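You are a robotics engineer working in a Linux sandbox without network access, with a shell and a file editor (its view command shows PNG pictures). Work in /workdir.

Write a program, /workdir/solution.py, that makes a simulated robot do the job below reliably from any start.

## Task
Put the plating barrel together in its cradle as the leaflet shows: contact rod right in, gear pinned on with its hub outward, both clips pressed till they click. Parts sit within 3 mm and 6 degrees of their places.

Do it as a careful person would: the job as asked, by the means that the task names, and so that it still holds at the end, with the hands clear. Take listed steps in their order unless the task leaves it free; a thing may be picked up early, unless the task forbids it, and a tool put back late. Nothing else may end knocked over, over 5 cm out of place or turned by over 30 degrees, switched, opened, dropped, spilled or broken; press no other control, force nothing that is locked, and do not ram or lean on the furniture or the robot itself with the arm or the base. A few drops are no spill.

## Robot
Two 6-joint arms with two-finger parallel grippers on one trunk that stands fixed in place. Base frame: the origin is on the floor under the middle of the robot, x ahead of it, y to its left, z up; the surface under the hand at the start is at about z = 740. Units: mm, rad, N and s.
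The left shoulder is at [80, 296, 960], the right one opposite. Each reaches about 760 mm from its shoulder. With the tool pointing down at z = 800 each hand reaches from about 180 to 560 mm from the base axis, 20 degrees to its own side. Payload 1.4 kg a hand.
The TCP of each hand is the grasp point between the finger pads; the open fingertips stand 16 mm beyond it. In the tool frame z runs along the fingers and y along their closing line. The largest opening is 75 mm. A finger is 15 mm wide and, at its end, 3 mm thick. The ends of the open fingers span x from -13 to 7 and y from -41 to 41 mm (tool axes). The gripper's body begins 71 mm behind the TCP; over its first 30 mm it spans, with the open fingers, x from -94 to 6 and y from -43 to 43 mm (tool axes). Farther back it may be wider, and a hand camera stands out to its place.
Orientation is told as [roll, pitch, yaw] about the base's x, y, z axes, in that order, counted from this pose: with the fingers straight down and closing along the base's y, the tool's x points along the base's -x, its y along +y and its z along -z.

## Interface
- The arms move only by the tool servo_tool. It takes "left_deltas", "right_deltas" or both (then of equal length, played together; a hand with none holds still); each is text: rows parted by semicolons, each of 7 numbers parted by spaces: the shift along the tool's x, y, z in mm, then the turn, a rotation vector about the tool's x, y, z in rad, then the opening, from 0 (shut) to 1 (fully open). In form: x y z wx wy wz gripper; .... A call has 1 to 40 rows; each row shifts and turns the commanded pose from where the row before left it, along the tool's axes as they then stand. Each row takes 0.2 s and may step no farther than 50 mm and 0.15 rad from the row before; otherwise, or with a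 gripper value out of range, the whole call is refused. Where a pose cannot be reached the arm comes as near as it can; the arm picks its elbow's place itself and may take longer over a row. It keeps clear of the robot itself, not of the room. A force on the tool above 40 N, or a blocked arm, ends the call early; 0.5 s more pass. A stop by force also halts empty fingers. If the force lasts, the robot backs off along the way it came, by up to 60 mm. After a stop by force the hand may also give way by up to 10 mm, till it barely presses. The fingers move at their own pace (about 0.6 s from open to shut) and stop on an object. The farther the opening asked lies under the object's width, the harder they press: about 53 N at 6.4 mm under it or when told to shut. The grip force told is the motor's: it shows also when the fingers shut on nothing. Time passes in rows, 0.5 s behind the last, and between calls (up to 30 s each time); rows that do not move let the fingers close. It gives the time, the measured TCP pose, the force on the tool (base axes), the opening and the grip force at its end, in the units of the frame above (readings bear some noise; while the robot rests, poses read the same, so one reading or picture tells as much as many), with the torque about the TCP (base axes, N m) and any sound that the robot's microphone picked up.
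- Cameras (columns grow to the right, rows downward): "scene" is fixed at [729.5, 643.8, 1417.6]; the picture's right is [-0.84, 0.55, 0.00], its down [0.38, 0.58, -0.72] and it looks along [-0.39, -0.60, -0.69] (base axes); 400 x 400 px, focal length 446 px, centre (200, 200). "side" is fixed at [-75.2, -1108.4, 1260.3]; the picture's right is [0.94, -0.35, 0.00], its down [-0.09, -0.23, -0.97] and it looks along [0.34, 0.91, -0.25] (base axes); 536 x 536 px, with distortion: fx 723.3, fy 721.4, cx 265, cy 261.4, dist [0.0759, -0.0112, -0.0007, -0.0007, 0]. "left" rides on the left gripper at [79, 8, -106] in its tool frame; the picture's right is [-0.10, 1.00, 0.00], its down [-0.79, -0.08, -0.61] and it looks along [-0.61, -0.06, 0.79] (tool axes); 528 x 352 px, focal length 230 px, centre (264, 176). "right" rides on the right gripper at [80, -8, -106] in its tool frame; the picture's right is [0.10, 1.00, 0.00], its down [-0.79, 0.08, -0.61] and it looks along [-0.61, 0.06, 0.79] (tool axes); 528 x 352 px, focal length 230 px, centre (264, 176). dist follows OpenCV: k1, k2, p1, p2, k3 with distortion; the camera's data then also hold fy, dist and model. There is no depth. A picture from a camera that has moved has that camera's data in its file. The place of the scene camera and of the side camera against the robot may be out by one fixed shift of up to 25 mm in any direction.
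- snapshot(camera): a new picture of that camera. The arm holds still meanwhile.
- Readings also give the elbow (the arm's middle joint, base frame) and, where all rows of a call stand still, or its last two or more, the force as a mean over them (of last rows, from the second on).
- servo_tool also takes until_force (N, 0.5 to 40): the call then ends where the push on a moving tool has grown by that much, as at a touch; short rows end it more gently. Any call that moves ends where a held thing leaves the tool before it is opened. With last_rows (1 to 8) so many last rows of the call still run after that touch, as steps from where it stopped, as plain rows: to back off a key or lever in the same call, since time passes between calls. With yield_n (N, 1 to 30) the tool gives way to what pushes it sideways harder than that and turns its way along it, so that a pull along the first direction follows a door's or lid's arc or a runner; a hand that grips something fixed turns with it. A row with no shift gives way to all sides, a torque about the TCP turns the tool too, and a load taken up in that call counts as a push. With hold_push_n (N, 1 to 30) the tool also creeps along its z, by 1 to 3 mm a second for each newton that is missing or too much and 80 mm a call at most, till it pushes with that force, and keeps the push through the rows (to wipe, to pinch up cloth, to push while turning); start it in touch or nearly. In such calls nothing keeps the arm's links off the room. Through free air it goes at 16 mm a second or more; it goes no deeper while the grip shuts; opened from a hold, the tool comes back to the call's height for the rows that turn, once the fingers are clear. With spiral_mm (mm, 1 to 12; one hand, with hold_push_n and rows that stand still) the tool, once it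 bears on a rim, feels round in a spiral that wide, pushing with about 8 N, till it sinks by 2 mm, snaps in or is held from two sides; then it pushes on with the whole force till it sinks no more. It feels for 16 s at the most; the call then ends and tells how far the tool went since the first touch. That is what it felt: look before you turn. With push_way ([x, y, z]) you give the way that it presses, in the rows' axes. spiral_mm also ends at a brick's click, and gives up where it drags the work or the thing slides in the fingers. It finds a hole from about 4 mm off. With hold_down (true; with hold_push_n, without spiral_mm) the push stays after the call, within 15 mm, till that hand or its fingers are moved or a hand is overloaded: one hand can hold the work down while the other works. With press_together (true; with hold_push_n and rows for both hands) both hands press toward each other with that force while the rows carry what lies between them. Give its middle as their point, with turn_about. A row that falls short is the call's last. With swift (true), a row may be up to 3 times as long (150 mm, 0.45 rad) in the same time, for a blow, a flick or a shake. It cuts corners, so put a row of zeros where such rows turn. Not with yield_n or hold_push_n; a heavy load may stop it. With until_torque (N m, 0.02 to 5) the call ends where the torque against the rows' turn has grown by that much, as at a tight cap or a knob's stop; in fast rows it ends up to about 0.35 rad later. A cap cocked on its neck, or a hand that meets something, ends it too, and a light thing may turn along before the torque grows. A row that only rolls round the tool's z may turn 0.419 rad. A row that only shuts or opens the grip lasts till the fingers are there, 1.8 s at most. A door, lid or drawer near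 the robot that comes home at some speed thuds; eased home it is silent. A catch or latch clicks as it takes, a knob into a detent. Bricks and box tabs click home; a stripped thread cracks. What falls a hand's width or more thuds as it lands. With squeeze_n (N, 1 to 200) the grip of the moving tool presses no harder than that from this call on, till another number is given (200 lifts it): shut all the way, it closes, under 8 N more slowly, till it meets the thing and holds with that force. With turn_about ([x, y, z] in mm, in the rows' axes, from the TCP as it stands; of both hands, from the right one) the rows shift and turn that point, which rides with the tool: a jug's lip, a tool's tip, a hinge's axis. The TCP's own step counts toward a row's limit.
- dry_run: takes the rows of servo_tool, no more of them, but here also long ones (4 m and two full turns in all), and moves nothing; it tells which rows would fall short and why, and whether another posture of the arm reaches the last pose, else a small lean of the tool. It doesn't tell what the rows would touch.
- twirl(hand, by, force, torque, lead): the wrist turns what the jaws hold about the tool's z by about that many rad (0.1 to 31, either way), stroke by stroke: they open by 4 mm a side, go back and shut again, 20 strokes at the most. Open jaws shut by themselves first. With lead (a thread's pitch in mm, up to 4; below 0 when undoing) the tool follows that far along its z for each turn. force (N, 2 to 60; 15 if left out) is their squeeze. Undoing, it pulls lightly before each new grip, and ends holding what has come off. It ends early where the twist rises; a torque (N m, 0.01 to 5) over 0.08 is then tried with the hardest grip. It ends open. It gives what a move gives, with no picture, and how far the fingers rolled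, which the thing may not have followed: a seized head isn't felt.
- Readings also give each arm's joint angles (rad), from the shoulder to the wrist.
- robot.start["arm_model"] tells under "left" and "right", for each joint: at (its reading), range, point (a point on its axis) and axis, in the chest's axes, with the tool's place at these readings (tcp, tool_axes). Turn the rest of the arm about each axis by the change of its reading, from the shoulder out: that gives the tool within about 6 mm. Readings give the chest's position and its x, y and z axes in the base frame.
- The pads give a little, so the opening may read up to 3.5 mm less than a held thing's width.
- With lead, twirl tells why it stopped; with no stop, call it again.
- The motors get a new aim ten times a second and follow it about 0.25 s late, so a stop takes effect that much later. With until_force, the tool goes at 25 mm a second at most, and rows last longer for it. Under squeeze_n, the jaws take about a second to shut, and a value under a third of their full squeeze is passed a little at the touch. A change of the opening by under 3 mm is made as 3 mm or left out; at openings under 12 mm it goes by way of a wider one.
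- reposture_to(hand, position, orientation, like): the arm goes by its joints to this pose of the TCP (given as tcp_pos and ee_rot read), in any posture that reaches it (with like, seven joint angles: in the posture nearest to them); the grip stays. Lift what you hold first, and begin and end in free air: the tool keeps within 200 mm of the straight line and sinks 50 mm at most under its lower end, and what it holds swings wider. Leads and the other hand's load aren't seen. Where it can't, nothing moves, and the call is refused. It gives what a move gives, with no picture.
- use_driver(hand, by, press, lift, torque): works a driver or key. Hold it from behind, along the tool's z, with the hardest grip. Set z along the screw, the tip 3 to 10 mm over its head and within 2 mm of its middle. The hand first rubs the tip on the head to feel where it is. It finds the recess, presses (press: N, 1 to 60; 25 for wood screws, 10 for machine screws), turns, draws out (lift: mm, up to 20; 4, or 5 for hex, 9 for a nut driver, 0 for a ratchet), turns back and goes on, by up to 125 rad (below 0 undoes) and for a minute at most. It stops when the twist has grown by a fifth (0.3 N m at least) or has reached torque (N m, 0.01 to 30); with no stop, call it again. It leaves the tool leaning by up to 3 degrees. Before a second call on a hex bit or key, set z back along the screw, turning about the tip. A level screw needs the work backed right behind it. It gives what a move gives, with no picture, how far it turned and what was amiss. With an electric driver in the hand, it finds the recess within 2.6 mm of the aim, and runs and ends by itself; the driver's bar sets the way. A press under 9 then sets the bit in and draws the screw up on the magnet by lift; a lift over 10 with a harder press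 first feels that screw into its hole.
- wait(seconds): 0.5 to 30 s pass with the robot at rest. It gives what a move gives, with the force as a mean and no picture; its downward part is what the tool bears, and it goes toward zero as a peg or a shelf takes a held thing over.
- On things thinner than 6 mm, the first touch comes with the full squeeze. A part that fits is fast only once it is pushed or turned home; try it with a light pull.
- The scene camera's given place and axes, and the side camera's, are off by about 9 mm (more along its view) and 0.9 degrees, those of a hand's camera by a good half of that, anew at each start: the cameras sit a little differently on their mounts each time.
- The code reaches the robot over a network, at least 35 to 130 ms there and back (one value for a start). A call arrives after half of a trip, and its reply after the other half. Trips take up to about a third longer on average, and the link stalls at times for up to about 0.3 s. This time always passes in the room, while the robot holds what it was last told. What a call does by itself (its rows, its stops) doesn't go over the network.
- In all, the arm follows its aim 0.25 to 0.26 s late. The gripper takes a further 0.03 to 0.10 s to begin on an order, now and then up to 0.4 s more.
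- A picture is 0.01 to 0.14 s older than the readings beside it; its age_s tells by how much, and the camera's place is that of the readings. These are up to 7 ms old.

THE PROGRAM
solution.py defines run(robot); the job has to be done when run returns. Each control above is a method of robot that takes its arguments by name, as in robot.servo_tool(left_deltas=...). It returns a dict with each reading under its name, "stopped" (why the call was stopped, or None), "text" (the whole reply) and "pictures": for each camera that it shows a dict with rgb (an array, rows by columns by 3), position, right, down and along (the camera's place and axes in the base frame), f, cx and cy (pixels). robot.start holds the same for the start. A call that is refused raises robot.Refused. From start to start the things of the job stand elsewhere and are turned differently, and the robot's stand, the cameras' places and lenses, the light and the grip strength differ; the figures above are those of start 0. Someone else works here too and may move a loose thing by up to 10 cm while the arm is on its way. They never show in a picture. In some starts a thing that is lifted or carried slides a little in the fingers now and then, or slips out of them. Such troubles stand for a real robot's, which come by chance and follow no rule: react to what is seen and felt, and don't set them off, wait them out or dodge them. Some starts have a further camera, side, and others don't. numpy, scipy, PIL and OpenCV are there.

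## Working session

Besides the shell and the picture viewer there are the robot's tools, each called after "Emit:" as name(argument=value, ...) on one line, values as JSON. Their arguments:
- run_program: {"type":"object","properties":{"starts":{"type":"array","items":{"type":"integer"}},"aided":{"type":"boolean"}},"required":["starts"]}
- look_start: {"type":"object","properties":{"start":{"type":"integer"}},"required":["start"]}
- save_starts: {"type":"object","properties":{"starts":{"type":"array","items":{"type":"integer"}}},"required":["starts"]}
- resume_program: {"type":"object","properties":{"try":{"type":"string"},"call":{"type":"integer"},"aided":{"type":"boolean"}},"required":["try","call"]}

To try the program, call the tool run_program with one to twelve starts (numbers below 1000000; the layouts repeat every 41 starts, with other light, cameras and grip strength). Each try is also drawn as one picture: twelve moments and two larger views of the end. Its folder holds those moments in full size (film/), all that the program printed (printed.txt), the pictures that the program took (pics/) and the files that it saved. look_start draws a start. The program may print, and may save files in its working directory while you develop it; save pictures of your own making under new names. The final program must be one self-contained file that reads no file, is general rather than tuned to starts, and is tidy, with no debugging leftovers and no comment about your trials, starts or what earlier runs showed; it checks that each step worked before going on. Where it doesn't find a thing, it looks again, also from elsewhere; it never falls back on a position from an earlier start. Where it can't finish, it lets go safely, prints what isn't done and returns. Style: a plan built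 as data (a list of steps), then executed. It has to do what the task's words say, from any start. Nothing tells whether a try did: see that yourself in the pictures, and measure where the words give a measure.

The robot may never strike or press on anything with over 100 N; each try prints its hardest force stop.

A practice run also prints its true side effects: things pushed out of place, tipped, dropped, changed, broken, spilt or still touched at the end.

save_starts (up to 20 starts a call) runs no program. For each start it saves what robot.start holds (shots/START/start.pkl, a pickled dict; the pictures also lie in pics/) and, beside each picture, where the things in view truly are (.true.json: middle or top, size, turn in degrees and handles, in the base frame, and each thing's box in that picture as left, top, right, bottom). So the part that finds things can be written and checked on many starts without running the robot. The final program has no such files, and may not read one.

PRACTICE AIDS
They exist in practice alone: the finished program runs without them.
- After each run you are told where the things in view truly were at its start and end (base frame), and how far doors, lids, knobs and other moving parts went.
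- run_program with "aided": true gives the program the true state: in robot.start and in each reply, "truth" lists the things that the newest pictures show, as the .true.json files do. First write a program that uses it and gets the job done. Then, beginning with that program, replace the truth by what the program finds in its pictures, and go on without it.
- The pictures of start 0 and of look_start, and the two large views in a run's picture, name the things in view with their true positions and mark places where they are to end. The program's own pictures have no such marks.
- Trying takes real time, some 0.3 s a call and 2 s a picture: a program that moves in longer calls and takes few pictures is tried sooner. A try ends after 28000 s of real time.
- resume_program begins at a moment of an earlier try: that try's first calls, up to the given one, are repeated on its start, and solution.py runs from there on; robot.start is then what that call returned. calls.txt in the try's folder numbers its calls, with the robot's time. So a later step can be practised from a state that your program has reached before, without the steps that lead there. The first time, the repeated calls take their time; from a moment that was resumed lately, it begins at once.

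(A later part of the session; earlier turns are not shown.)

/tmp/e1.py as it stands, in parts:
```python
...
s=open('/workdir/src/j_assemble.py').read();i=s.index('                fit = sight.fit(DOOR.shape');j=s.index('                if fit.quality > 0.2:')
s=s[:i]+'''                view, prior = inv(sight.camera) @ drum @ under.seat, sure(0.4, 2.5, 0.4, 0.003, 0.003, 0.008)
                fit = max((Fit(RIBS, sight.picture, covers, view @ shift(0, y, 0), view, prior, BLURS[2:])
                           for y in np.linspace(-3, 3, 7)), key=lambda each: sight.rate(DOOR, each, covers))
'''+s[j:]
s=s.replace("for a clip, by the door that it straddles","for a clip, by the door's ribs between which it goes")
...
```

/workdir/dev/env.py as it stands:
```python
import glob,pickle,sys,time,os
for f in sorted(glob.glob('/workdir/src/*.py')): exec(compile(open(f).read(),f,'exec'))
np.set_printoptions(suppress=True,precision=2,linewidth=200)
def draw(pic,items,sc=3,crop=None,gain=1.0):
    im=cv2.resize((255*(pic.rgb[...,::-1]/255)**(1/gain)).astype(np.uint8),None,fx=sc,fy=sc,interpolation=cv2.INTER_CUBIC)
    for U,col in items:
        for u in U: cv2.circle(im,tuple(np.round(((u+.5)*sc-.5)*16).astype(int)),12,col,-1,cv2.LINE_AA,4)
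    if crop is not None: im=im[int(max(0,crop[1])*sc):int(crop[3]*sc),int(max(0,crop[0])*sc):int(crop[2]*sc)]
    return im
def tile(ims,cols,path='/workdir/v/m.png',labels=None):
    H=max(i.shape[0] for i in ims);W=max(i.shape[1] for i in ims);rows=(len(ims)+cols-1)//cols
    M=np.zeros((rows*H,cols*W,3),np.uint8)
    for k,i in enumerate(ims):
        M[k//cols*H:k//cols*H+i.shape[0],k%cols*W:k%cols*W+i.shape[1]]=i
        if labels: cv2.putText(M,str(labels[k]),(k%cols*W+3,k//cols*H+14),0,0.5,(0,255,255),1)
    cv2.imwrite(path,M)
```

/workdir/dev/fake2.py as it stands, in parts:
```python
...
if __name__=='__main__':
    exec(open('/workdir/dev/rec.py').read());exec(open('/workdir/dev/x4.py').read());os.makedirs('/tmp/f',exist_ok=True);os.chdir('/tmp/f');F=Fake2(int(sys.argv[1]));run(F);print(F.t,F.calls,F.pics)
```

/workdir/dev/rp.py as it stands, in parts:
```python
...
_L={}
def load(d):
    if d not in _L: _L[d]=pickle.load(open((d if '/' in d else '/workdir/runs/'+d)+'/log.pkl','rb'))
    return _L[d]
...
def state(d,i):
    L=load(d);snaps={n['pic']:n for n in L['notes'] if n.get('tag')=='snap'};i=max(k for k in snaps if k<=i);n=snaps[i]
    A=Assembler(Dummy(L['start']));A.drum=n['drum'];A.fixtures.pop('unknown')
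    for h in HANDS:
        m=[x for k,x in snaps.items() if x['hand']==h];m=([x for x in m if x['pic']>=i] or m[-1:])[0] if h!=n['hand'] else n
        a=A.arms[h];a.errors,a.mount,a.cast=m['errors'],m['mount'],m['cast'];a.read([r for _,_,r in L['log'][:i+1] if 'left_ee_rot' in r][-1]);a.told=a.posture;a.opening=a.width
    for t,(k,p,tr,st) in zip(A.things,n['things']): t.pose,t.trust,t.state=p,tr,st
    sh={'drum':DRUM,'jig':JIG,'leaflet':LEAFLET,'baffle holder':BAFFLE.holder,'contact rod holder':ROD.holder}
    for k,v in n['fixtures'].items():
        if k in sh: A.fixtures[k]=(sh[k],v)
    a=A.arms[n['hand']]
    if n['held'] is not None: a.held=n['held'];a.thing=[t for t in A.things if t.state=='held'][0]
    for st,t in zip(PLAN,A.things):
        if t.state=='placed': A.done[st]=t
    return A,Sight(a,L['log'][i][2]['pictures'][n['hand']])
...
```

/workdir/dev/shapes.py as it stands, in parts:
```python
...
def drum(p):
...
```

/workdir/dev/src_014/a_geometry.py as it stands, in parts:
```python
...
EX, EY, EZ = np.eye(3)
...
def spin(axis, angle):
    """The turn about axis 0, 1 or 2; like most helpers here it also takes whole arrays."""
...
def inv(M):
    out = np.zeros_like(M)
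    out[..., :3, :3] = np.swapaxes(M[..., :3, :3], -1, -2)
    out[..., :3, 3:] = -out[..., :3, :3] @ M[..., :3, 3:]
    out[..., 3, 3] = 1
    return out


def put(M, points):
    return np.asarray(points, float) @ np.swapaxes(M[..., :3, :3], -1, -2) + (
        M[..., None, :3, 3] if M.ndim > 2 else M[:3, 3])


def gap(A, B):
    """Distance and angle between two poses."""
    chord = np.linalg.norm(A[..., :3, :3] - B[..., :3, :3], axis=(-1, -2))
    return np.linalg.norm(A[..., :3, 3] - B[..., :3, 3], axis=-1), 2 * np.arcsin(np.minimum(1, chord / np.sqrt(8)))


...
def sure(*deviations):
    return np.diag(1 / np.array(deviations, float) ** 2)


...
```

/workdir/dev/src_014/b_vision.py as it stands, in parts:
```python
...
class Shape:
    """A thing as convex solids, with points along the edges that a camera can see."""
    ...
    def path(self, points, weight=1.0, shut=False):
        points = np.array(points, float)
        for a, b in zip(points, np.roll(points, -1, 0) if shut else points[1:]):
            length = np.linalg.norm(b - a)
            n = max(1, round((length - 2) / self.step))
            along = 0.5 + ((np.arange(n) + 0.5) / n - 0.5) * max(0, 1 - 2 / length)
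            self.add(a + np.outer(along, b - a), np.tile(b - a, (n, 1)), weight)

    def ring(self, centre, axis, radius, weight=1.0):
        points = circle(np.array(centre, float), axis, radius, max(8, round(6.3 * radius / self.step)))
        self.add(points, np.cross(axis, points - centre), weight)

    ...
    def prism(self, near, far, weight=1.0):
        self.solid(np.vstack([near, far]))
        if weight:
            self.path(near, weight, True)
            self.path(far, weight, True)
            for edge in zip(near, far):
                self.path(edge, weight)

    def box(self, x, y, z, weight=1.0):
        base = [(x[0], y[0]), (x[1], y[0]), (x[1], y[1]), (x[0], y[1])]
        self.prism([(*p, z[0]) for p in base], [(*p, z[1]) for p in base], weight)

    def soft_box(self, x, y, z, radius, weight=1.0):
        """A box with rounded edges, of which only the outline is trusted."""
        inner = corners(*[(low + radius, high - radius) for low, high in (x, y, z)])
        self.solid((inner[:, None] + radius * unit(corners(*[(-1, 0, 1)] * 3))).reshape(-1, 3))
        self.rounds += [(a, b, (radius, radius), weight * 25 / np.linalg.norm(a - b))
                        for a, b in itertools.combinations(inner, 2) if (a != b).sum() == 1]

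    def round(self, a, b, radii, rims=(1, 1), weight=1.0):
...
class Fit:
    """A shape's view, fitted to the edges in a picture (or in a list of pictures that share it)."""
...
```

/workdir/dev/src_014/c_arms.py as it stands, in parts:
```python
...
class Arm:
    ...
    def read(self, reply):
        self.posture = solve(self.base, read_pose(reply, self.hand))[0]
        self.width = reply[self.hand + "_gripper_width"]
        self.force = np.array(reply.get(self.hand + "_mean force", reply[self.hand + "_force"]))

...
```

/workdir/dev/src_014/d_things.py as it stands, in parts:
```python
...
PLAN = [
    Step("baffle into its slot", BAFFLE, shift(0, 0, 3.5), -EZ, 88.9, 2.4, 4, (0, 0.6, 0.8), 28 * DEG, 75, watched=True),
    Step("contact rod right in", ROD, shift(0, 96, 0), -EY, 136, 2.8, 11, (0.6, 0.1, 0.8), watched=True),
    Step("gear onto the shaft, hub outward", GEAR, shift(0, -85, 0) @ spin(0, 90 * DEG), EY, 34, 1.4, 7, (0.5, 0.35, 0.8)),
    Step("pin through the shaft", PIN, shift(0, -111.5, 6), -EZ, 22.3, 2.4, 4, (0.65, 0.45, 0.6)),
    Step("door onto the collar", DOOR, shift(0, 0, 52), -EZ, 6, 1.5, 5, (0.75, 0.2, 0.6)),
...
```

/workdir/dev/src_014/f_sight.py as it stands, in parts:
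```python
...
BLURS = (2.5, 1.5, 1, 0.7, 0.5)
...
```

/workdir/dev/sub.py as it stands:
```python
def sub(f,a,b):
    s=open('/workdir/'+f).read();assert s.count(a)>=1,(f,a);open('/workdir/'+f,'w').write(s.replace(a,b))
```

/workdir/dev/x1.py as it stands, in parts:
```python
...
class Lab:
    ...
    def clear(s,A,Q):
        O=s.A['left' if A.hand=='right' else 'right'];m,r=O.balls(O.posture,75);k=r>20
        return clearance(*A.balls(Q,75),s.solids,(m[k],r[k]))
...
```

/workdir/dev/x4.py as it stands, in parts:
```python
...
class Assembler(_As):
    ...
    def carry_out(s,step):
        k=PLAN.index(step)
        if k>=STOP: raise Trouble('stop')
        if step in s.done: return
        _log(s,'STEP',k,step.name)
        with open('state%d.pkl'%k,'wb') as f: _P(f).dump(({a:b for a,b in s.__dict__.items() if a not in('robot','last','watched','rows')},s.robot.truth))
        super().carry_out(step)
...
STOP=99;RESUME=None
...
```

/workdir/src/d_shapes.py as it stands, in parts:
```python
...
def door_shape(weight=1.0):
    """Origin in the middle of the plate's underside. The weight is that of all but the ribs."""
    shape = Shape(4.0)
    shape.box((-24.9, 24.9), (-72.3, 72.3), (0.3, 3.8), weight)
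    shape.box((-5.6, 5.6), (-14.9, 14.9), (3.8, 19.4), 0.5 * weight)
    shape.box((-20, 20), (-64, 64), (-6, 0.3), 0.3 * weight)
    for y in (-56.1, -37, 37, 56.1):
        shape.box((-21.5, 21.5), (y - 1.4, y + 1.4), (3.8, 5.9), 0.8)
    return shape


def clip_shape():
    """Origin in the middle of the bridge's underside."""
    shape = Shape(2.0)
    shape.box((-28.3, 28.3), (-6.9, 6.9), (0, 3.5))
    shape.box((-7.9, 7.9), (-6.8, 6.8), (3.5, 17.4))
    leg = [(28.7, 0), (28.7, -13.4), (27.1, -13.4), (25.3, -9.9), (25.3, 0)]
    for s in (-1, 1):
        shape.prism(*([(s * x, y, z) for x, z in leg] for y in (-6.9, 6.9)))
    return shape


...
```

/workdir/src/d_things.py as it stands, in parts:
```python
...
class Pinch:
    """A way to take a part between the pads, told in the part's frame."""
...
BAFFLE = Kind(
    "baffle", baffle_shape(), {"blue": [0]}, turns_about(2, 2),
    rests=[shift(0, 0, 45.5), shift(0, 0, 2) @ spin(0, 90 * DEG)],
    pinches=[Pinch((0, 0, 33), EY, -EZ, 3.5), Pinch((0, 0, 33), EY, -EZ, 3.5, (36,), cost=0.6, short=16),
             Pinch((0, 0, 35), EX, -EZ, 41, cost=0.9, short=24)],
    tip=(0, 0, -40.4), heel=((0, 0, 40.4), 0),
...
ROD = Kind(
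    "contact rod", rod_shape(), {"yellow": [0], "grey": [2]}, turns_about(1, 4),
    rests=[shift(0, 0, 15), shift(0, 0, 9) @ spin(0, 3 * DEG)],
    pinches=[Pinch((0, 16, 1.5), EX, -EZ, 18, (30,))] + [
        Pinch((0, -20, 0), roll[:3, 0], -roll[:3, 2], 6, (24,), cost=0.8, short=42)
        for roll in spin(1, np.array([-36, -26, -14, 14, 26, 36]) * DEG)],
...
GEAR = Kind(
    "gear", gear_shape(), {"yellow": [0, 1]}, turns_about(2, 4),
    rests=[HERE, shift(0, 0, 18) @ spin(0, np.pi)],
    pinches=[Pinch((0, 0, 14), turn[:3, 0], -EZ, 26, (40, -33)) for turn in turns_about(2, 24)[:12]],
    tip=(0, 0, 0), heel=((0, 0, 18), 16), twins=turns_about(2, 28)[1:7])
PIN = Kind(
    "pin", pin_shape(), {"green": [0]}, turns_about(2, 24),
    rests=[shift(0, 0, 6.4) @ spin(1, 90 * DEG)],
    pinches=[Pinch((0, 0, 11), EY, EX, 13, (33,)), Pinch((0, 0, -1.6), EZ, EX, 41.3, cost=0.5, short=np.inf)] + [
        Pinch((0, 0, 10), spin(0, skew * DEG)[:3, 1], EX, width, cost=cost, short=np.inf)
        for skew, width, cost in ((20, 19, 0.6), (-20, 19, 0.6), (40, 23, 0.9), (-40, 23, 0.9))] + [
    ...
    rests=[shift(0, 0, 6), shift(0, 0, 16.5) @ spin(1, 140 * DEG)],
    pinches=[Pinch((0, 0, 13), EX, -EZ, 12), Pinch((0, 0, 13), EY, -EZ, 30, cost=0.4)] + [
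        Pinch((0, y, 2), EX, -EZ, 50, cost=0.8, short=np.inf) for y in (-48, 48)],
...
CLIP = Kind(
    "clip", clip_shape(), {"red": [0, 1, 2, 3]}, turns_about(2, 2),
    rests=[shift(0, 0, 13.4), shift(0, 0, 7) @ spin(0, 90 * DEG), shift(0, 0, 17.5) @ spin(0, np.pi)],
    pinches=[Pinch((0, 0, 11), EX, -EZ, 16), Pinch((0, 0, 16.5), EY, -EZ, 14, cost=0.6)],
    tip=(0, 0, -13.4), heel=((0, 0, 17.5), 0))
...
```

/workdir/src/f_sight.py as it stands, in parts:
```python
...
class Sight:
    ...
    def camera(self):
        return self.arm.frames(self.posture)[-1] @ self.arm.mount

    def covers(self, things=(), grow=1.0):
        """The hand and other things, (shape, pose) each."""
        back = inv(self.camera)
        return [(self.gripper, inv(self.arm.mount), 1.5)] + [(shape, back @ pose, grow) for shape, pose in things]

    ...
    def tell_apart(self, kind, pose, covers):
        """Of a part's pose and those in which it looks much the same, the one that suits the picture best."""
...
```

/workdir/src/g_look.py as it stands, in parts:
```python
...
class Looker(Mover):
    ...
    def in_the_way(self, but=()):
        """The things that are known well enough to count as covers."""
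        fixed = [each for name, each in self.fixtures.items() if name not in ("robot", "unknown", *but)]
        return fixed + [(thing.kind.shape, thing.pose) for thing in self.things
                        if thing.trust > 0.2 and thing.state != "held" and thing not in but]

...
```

View /workdir/v/m.png

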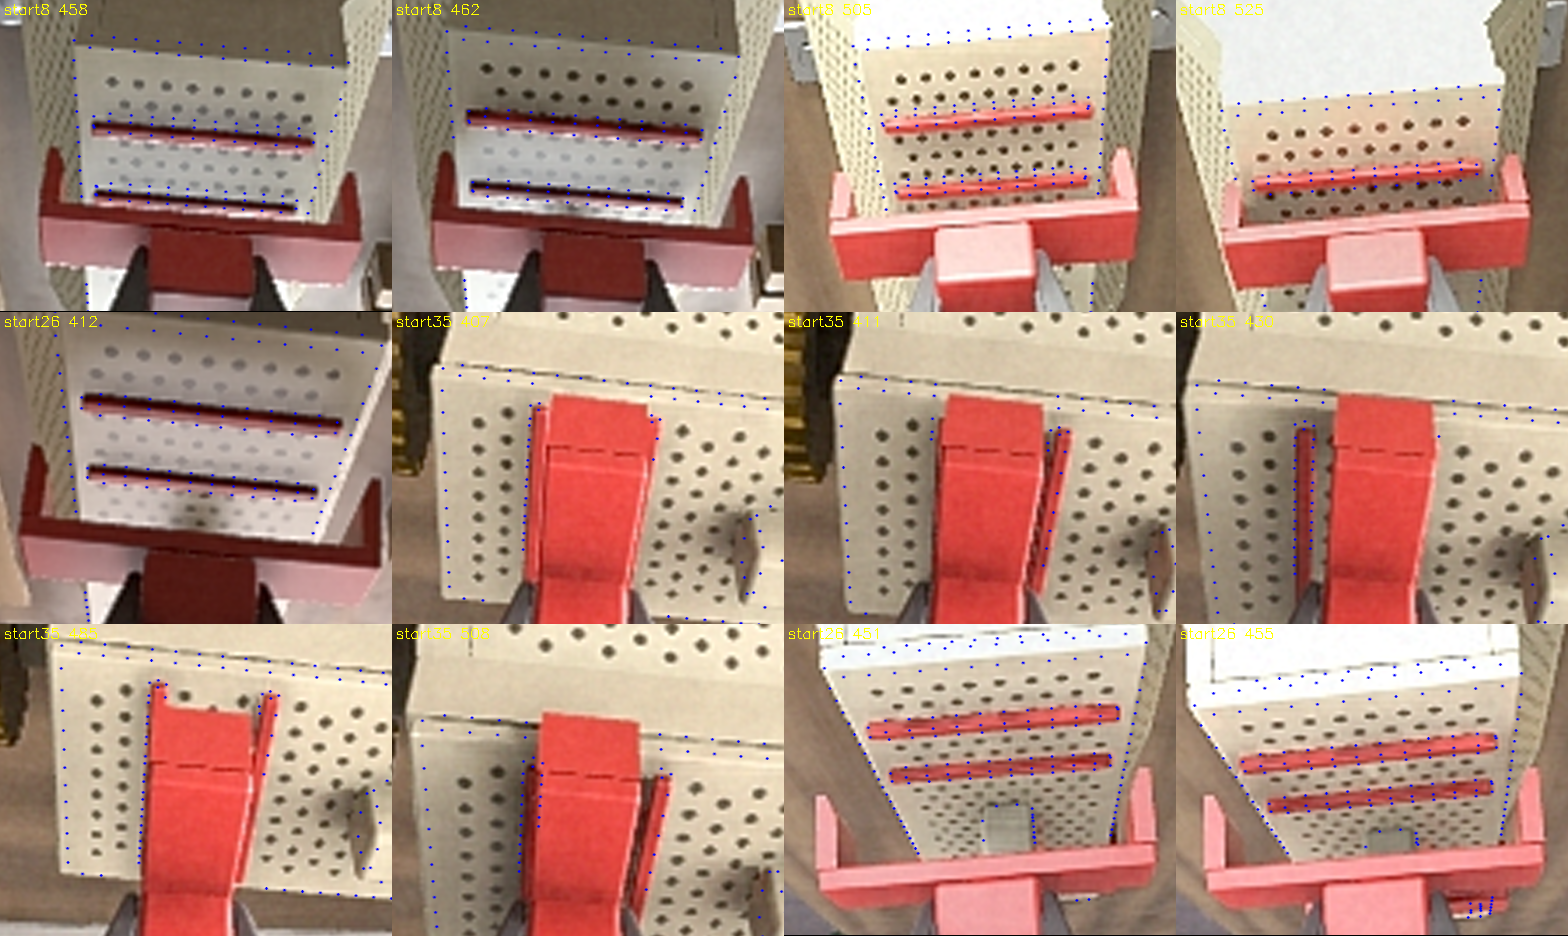

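```bash
cd /workdir; export OMP_NUM_THREADS=1; cat > dev/t29.py <<'E'
exec(open('/workdir/dev/rp.py').read())
from scipy.optimize import minimize
S=[]
for d in ('014_start8','014_start35','014_start26','013_start35','013_start8','013_start2'):
    L=load(d)
    for n in L['notes']:
        if n.get('tag') in('locate','pregrasp','inspect','held') and len(n['px'])>150:
            A,g=state(d,n['pic']);t=A.things[4]
            if t.pose is None: continue
            P=g.camera@n['view']
            if n['tag']=='held' and g.arm.thing is t or n['tag']!='held' and (gap(P,t.pose)[0]<8 or gap(P,A.drum@PLAN[4].seat)[0]<5):
                S.append((g.picture,n['view'],g.covers(),d,n['pic'],n['tag']))
    _L.clear()
print([s[3:] for s in S])
def mk(p):
    shape=Shape(4.0);X,Y,Z0,Z1,hx,hy,hz,r1,r2,rw,rx,rz=p
    shape.box((-X,X),(-Y,Y),(Z0,Z1));shape.box((-hx,hx),(-hy,hy),(Z1,hz),.5);shape.box((-20,20),(-64,64),(-6,Z0),.3)
    for y in(-r2,-r1,r1,r2): shape.box((-rx,rx),(y-rw,y+rw),(Z1,rz),.8)
    return shape
def score(p,V,bl=(1,.7,.5)):
    sh=mk(p);F=[Fit(sh,s[0],s[2],w,w,sure(3,3,3,.03,.03,.03),bl) for s,w in zip(S,V)];return np.mean([f.quality for f in F]),[f.pose for f in F]
p=np.array([24.9,72.3,.3,3.8,5.6,14.9,19.4,37,56.1,1.4,21.5,5.9]);V=[s[1] for s in S];print(score(p,V)[0])
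p[7:9]=35.5,54.5;best,V=score(p,V,BLURS);print(best);best,V=score(p,V)
for step in(.6,.4,.25):
    for k in (7,8,9,10,11,0,1,3,4,5,6):
        for sg in(1,-1):
            while 1:
                q=p.copy();q[k]+=sg*step;s,W=score(q,V,(.7,.5))
                if s>best+.0007: best,p,V=s,q,W
                else: break
    print(best,p,flush=True)
E
python dev/t29.py
```

```text
[('014_start8', 404, 'locate'), ('014_start8', 406, 'pregrasp'), ('014_start8', 419, 'held'), ('014_start8', 439, 'inspect'), ('014_start35', 356, 'locate'), ('014_start35', 358, 'pregrasp'), ('014_start35', 371, 'held'), ('014_start35', 391, 'inspect'), ('014_start26', 320, 'locate'), ('014_start26', 322, 'pregrasp'), ('014_start26', 335, 'held'), ('014_start26', 359, 'locate'), ('014_start26', 361, 'pregrasp'), ('014_start26', 374, 'held'), ('014_start26', 394, 'inspect'), ('013_start35', 343, 'locate'), ('013_start35', 347, 'pregrasp'), ('013_start35', 357, 'held'), ('013_start35', 359, 'held'), ('013_start35', 380, 'inspect'), ('013_start8', 590, 'locate'), ('013_start8', 592, 'pregrasp'), ('013_start8', 602, 'held'), ('013_start8', 604, 'held'), ('013_start8', 628, 'inspect'), ('013_start2', 369, 'locate'), ('013_start2', 371, 'pregrasp'), ('013_start2', 381, 'held'), ('013_start2', 383, 'held'), ('013_start2', 425, 'inspect')]
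0.4541825706510053
0.48131429031192846
0.4920092815399185 [24.9 72.3  0.3  4.4  5.6 16.1 19.4 35.5 54.5  1.4 22.1  5.9]
0.5066571306922891 [24.9 72.7  0.3  4.4  5.6 16.1 19.4 35.5 54.5  1.4 22.1  6.3]
0.5136110944362595 [24.65 72.7   0.3   4.4   5.6  15.85 19.4  35.5  54.5   1.4  21.85  6.3 ]
```

```bash
cd /workdir; export OMP_NUM_THREADS=1; python - <<'E'
exec(open('/workdir/dev/sub.py').read())
sub('src/d_shapes.py','''(-24.9, 24.9), (-72.3, 72.3), (0.3, 3.8), weight)''','''(-24.8, 24.8), (-72.6, 72.6), (0.3, 4.2), weight)''')
sub('src/d_shapes.py','''(-5.6, 5.6), (-14.9, 14.9), (3.8, 19.4)''','''(-5.7, 5.7), (-15.9, 15.9), (4.2, 19.5)''')
sub('src/d_shapes.py','''(-56.1, -37, 37, 56.1)''','''(-54.5, -35.5, 35.5, 54.5)''')
sub('src/d_shapes.py','''(-21.5, 21.5), (y - 1.4, y + 1.4), (3.8, 5.9)''','''(-21.9, 21.9), (y - 1.4, y + 1.4), (4.2, 6.2)''')
sub('src/d_things.py','46.6','45')
sub('src/d_things.py','Pinch((0, 0, 13), EY, -EZ, 30, cost=0.4)','Pinch((0, 0, 13), EY, -EZ, 32, cost=0.4)')
E
cat > dev/t30.py <<'E'
exec(open('/workdir/dev/rp.py').read())
K=eval(sys.argv[1]);S=[]
for d in ('014_start8','014_start35','014_start26','013_start35','013_start8','013_start2','014_start9'):
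    L=load(d);c=0
    for n in L['notes']:
        if n.get('tag') in('locate','pregrasp','held','watch') and len(n['px'])>20 and n['q']>.3:
            A,g=state(d,n['pic']);P=g.camera@n['view'];H=[a.thing for a in A.arms.values() if a.thing]
            if n['tag'] in('held','watch'): T=[t for t in A.things if t.state=='held' and t.kind is K]
            else: T=[t for t in A.things if t.kind is K and t.state=='loose' and t.pose is not None and np.linalg.norm(put(P,K.middle)-t.middle)<6]
            if T and c<7 and n['tag']!='watch':
                if K is PIN and n['tag']!='held': P=g.tell_apart(K,P,g.covers())
                elif K is PIN and d=='014_start8': continue
                c+=1;S.append((g.picture,inv(g.camera)@P,g.covers([x for x in A.in_the_way(T+['contact rod holder'])]),d,n['pic'],n['tag']))
    _L.clear()
print(len(S))
def clip(p):
    X,Y,Z1,hx,hy,hz,lo,lz,la,li,lb=p;shape=Shape(2.0);shape.box((-X,X),(-Y,Y),(0,Z1));shape.box((-hx,hx),(-hy,hy),(Z1,hz));leg=[(lo,0),(lo,lz),(la,lz),(li,lb),(li,0)]
    for s in(-1,1): shape.prism(*([(s*x,y,z) for x,z in leg] for y in(-Y,Y)))
    return shape
def rod(p):
    r,L1,L2,r2,h,hl,rad=p;shape=Shape(3.);shape.round((0,0,0),(0,L1,0),(r,r),(.5,0),.7);shape.round((0,L1,0),(0,L2,0),(r,r2),(0,1));shape.soft_box((-h,h),(0,hl),(-h,h),max(rad,.5),2);return shape
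def pin(p):
    R,H,r,L1,L2,r2=p;shape=Shape(1.5);shape.round((0,0,0),(0,0,H),(R,R));shape.round((0,0,0),(0,0,L1),(r,r),(0,0),.9);shape.round((0,0,L1),(0,0,L2),(r,r2),(0,.5),.9);return shape
def gear(p):
    T,R,H,q,r0,r1,w0,w1=p;shape=Shape(2.);shape.round((0,0,0),(0,0,T-.1),(28,28),(0,0),0);shape.round((0,0,T),(0,0,H),(R,R),(.5,1))
    for z in(0,H): shape.path([(-q,-q,z),(q,-q,z),(q,q,z),(-q,q,z)],2,True)
    for z,w in((T,.5),(0,.25)): shape.path(put(spin(2,np.arange(28)*np.pi/14),[(r0,-w0,z),(r1,-w1,z),(r1,w1,z),(r0,w0,z)]).reshape(-1,3),w,True)
    return shape
def baffle(p):
    X,Y,Z0,Z1,r=p;shape=Shape(3.);shape.box((-X,X),(-Y,Y),(Z0,Z1))
    for y in(-Y,Y): shape.ring((0,y,0),EY,r)
    return shape
mk,p={CLIP:(clip,[28.3,6.9,3.5,7.9,6.8,17.4,28.7,-13.4,27.1,25.3,-9.9]),ROD:(rod,[3,-131,-137,1.2,9,30,2.2]),PIN:(pin,[6.4,19,1.6,-19.3,-22.3,.6]),GEAR:(gear,[8,13,18,6.4,25,29,1.9,.87]),BAFFLE:(baffle,[20.2,1.7,-40.4,40.4,6.45])}[K];p=np.array(p,float)
V0=[s[1] for s in S]
def score(p,V,bl=(1,.7,.5)):
    sh=mk(p);F=[Fit(sh,s[0],s[2],w,w0,sure(1,1,1,.03,.03,.03),bl) for s,w,w0 in zip(S,V,V0)];return np.mean([f.quality for f in F]),[f.pose for f in F]
best,V=score(p,V0);best,V=score(p,V,(.7,.5));print(K.name,best,p)
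for step in(1.5,.7,.35,.2):
    for k in range(len(p)):
        for sg in(1,-1):
            while 1:
                q=p.copy();q[k]+=sg*step;s,W=score(q,V,(.7,.5))
                if s>best+.002: best,p,V=s,q,W
                else: break
    best,V=score(p,V,(.7,.5));print(K.name,'%.3f'%best,p,flush=True)
E
(python dev/t30.py CLIP; python dev/t30.py PIN;python dev/t30.py BAFFLE) > /tmp/a.txt 2>&1 & (python dev/t30.py ROD; python dev/t30.py GEAR) > /tmp/b.txt 2>&1; wait; cat /tmp/a.txt /tmp/b.txt
```

```text
41
clip 0.4730786143417487 [ 28.3   6.9   3.5   7.9   6.8  17.4  28.7 -13.4  27.1  25.3  -9.9]
clip 0.476 [ 28.3   6.9   3.5   7.9   6.8  17.4  28.7 -13.4  27.1  25.3  -8.4]
clip 0.476 [ 28.3   6.9   3.5   7.9   6.8  17.4  28.7 -13.4  27.1  25.3  -8.4]
clip 0.490 [ 28.65   6.9    3.85   7.9    6.8   17.4   28.7  -13.4   27.1   25.3   -8.4 ]
clip 0.493 [ 28.65   6.9    3.85   7.9    6.6   17.4   28.7  -13.4   27.1   25.3   -8.4 ]
35
pin 0.5378293455151303 [  6.4  19.    1.6 -19.3 -22.3   0.6]
pin 0.542 [  6.4  19.    1.6 -19.3 -22.3  -0.9]
pin 0.545 [  6.4  19.    1.6 -18.6 -22.3  -0.9]
pin 0.544 [  6.4  19.    1.6 -18.6 -22.3  -0.9]
pin 0.546 [  6.4  19.    1.6 -18.6 -22.1  -0.9]
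14
baffle 0.6230428800465008 [ 20.2    1.7  -40.4   40.4    6.45]
baffle 0.625 [ 20.2    1.7  -40.4   40.4    6.45]
baffle 0.626 [ 20.2    1.7  -40.4   40.4    6.45]
baffle 0.622 [ 20.2    1.7  -40.4   40.4    6.45]
baffle 0.630 [ 20.2    1.7  -40.2   40.4    6.25]
21
contact rod 0.5612099826086611 [   3.  -131.  -137.     1.2    9.    30.     2.2]
contact rod 0.563 [   3.  -132.5 -137.     1.2    9.    30.     2.2]
contact rod 0.564 [   3.  -132.5 -137.     1.2    9.    30.     2.2]
contact rod 0.563 [   3.  -132.5 -137.     1.2    9.    30.     2.2]
contact rod 0.564 [   3.  -132.7 -137.     1.2    9.    30.     2.2]
23
gear 0.679550476498542 [ 8.   13.   18.    6.4  25.   29.    1.9   0.87]
gear 0.680 [ 8.   13.   18.    6.4  25.   29.    1.9   0.87]
gear 0.680 [ 8.   13.   18.    6.4  25.   29.    1.9   0.87]
gear 0.680 [ 8.   13.   18.    6.4  25.   29.    1.9   0.87]
gear 0.680 [ 8.   13.   18.    6.4  25.   29.    1.9   0.87]
```

```bash
cd /workdir; export OMP_NUM_THREADS=1; python - <<'E'
exec(open('/workdir/dev/sub.py').read())
sub('src/d_shapes.py','''(-28.3, 28.3), (-6.9, 6.9), (0, 3.5))''','''(-28.6, 28.6), (-6.9, 6.9), (0, 3.8))''')
sub('src/d_shapes.py','''(-7.9, 7.9), (-6.8, 6.8), (3.5, 17.4))''','''(-7.9, 7.9), (-6.8, 6.8), (3.8, 17.4))''')
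sub('dev/x4.py','''        if k>=STOP''','''        if k>=STOP''')
E
rm -f /tmp/f/trace.txt; timeout 550 python dev/fake2.py 8 2>&1 | tail -12 | cut -c1-200; grep -c . /tmp/f/trace.txt; grep "STEP\|TROUBLE" /tmp/f/trace.txt | head -20| cut -c1-150
```

```text
contact rod right in: the contact rod is not in its place
contact rod right in: the contact rod is not where it was
contact rod right in: the contact rod is not where it was
contact rod right in: the contact rod is not where it was
contact rod right in: the contact rod is not where it was
contact rod right in: the contact rod is not where it was
contact rod right in: the contact rod is not where it was
contact rod right in: the contact rod is not where it was
gave up on the contact rod
Not done: contact rod right in; gear onto the shaft, hub outward; pin through the shaft; door onto the collar; clip at the gear's end; clip at the rod's end
t 454 cpu 109 MB 486
453.79999999999944 192 67
95
 37   81s STEP 0 baffle into its slot
120  211s STEP 1 contact rod right in
188  302s TROUBLE Trouble('the contact rod is not in its place')
203  339s TROUBLE Trouble('the contact rod is not where it was')
208  346s TROUBLE Trouble('the contact rod is not where it was')
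213  355s TROUBLE Trouble('the contact rod is not where it was')
240  427s TROUBLE Trouble('the contact rod is not where it was')
245  435s TROUBLE Trouble('the contact rod is not where it was')
250  441s TROUBLE Trouble('the contact rod is not where it was')
255  447s TROUBLE Trouble('the contact rod is not where it was')
```

```bash
cd /workdir; awk '/STEP 1/{f=1} f' /tmp/f/trace.txt | grep -v "  move" | cut -c1-210 | head -50
```

```text
120  211s STEP 1 contact rod right in
122  215s locate contact rod 0.47 [100 170 -53] [-1.  -2.2  0.5]
122  215s choose left direct merit 2.0 width 18 lean 29 spot cpu 36
124  218s  pregrasp q 0.64 [0.5 0.8 0.6][0.0 0.0 -0.1] [-0.5 -1.3  1.1]
131  225s  lower 0.5 miss [-0.1 -0.0 -0.5] F [0 0 0]
132  226s  grip 0 -> 17.0
137  233s  drum 0.43/24  mouth [0.0 0.0 0.0] [0.0 0.0 0.0]
140  242s  drum 0.55/253  mouth [1.3 -0.5 0.7] [-0.3 -0.3 -0.3]
142  248s  drum 0.65/168  mouth [1.0 -1.5 -1.0] [-0.3 0.1 -0.1]
143  254s  watch 0.82/140[-0.9 0.0 0.3] 0.66/45[-0.1 -0.2 1.0] tip [-0.7 2.3 -1.1] turn [-0.6 0.2 0.0]
165  274s  advance True 138:138.3[-0.1 0.1]F0 136:135.8[-0.1 0.1]F0 134:133.3[0.0 -0.0]F0 131:130.7[0.0 0.0]F0 123:123.0[0.1 -0.2]F0 115:115.2[-0.0 -0.5]F0 107:107.3[0.0 -0.6]F0 99:99.4[0.1 -0.8]F0 .. 27:26.5[-
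173  282s  push True 1:0.5[-0.3 2.4]F0 -2:-2.9[-0.3 2.4]F0 -6:-6.4[-0.3 2.4]F0 -9:-9.9[-0.3 2.4]F0 -13:-13.3[-0.4 2.3]F0 -16:-16.8[-0.4 2.3]F0 -20:-20.3[-0.4 2.3]F0 -23:-23.8[-0.4 2.3]F0
175  283s  grip 24 -> 24.0
178  291s  drum 0.65/224  mouth [-0.3 -1.2 0.7] [-0.1 -0.3 -0.0]
178  291s inspect False q 0.06 [-0.3 39.6 -0.2] [-0.1 0.0 0.3] [([100.0, 173.0, -53.0], 90.0, 90)]
180  294s  drum 0.51/209  mouth [0.3 -1.5 1.3] [0.2 -0.3 0.0]
180  294s inspect False q 0.07 [-0.1 41.8 -0.1] [0.0 0.0 0.0] [([100.0, 173.0, -53.0], 90.0, 90)]
182  296s  drum 0.60/160  mouth [0.8 -0.8 1.3] [0.5 -0.2 0.1]
182  296s inspect False q 0.08 [0.2 40.9 -0.0] [-1.0 -0.0 0.0] [([100.0, 173.0, -53.0], 90.0, 90)]
184  298s  drum 0.60/142  mouth [0.2 -1.2 0.8] [0.4 -0.3 -0.0]
184  298s inspect False q 0.07 [0.4 38.5 0.1] [-0.1 -0.2 -0.6] [([100.0, 173.0, -53.0], 90.0, 90)]
186  300s  drum 0.63/72  mouth [1.1 -1.1 1.0] [0.7 -0.1 0.0]
186  300s inspect False q 0.13 [0.1 47.0 -0.1] [0.1 -0.2 0.5] [([100.0, 173.0, -53.0], 90.0, 90)]
188  302s  drum 0.64/116  mouth [0.8 -0.7 1.1] [0.7 -0.1 0.1]
188  302s inspect False q 0.37 [-0.1 5.4 -0.0] [-0.5 0.0 0.2] [([100.0, 173.0, -53.0], 90.0, 90)]
188  302s TROUBLE Trouble('the contact rod is not in its place')
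201  335s locate contact rod 0.34 [-0 18 2] [-100.3 -155.    54.9]
201  335s choose left direct merit 0.5 width 18 lean 36 spot cpu 54
203  339s [('0.24/79', '[0.6 -4.1 0.3][0.2 0.2 -1.3]'), ('0.24/79', '[0.5 -4.1 0.3][0.2 0.2 -1.4]'), ('0.58/37', '[0.3 -4.2 0.2][0.1 -0.0 -2.9]'), ('0.21/80', '[0.9 -2.9 0.5][0.3 0.2 0.5]'), ('0.25/79', '[0.9 -
203  339s TROUBLE Trouble('the contact rod is not where it was')
206  342s locate contact rod 0.31 [-1 16 2] [-101.5 -156.9   54.9]
206  342s choose left direct merit 0.3 width 18 lean 43 spot cpu 59
208  346s [('0.34/105', '[1.9 2.5 2.8][1.3 0.4 0.8]'), ('0.36/83', '[2.2 -2.0 0.1][0.1 0.2 0.5]'), ('0.68/34', '[2.2 -2.1 0.0][0.0 -0.0 0.5]'), ('0.23/99', '[2.3 8.2 0.6][0.3 0.1 2.6]'), ('0.24/99', '[2.3 8.3 0
208  346s TROUBLE Trouble('the contact rod is not where it was')
211  351s locate contact rod 0.30 [-1 17 2] [-101.3 -156.5   55. ]
211  351s choose left direct merit 0.4 width 18 lean 43 spot cpu 64
213  355s [('0.23/83', '[0.8 -0.6 1.3][0.7 -0.1 -0.9]'), ('0.22/84', '[0.8 -1.2 1.0][0.5 0.3 -1.6]'), ('0.89/18', '[1.6 -3.3 -0.0][0.0 0.0 -1.5]'), ('0.22/84', '[0.8 -1.3 1.0][0.5 0.3 -1.7]'), ('0.20/88', '[-0.
213  355s TROUBLE Trouble('the contact rod is not where it was')
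237  415s locate contact rod 0.49 [1 17 2] [ -98.8 -155.6   55.2]
237  415s choose left direct merit 0.4 width 18 lean 37 spot cpu 91
240  427s [('0.49/29', '[-0.7 -4.1 0.1][0.1 0.0 -1.8]'), ('0.40/34', '[-0.9 -4.1 0.1][0.1 -0.0 -2.4]'), ('0.22/80', '[-1.8 -2.2 0.9][0.5 -0.0 -0.9]'), ('0.36/82', '[-2.4 3.9 0.2][0.1 -0.0 -0.4]'), ('0.26/85', '
240  427s TROUBLE Trouble('the contact rod is not where it was')
243  431s locate contact rod 0.33 [-3 17 2] [-103.  -155.8   55.3]
243  431s choose left direct merit 0.2 width 18 lean 37 spot cpu 99
245  435s [('0.87/15', '[2.4 -2.4 0.0][0.0 -0.0 0.7]'), ('0.97/15', '[4.4 -2.5 0.0][0.0 0.0 -0.4]'), ('0.97/15', '[4.4 -2.5 0.0][0.0 0.0 -0.4]'), ('0.40/85', '[4.6 3.9 0.1][0.0 0.0 0.2]'), ('0.34/60', '[2.7 -3.
245  435s TROUBLE Trouble('the contact rod is not where it was')
248  438s locate contact rod 0.36 [-0 16 2] [-100.4 -157.    55.4]
248  438s choose left direct merit 0.3 width 18 lean 37 spot cpu 103
250  441s [('0.66/33', '[1.0 -2.7 -0.0][0.0 0.0 -0.3]'), ('0.66/33', '[1.0 -2.7 -0.0][0.0 -0.0 -0.3]'), ('0.00/0', '[-0.0 -1.9 -0.9][-0.0 -0.0 -0.0]'), ('0.43/80', '[1.2 4.9 0.0][-0.0 0.1 0.3]'), ('0.43/80', '[
250  441s TROUBLE Trouble('the contact rod is not where it was')
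```

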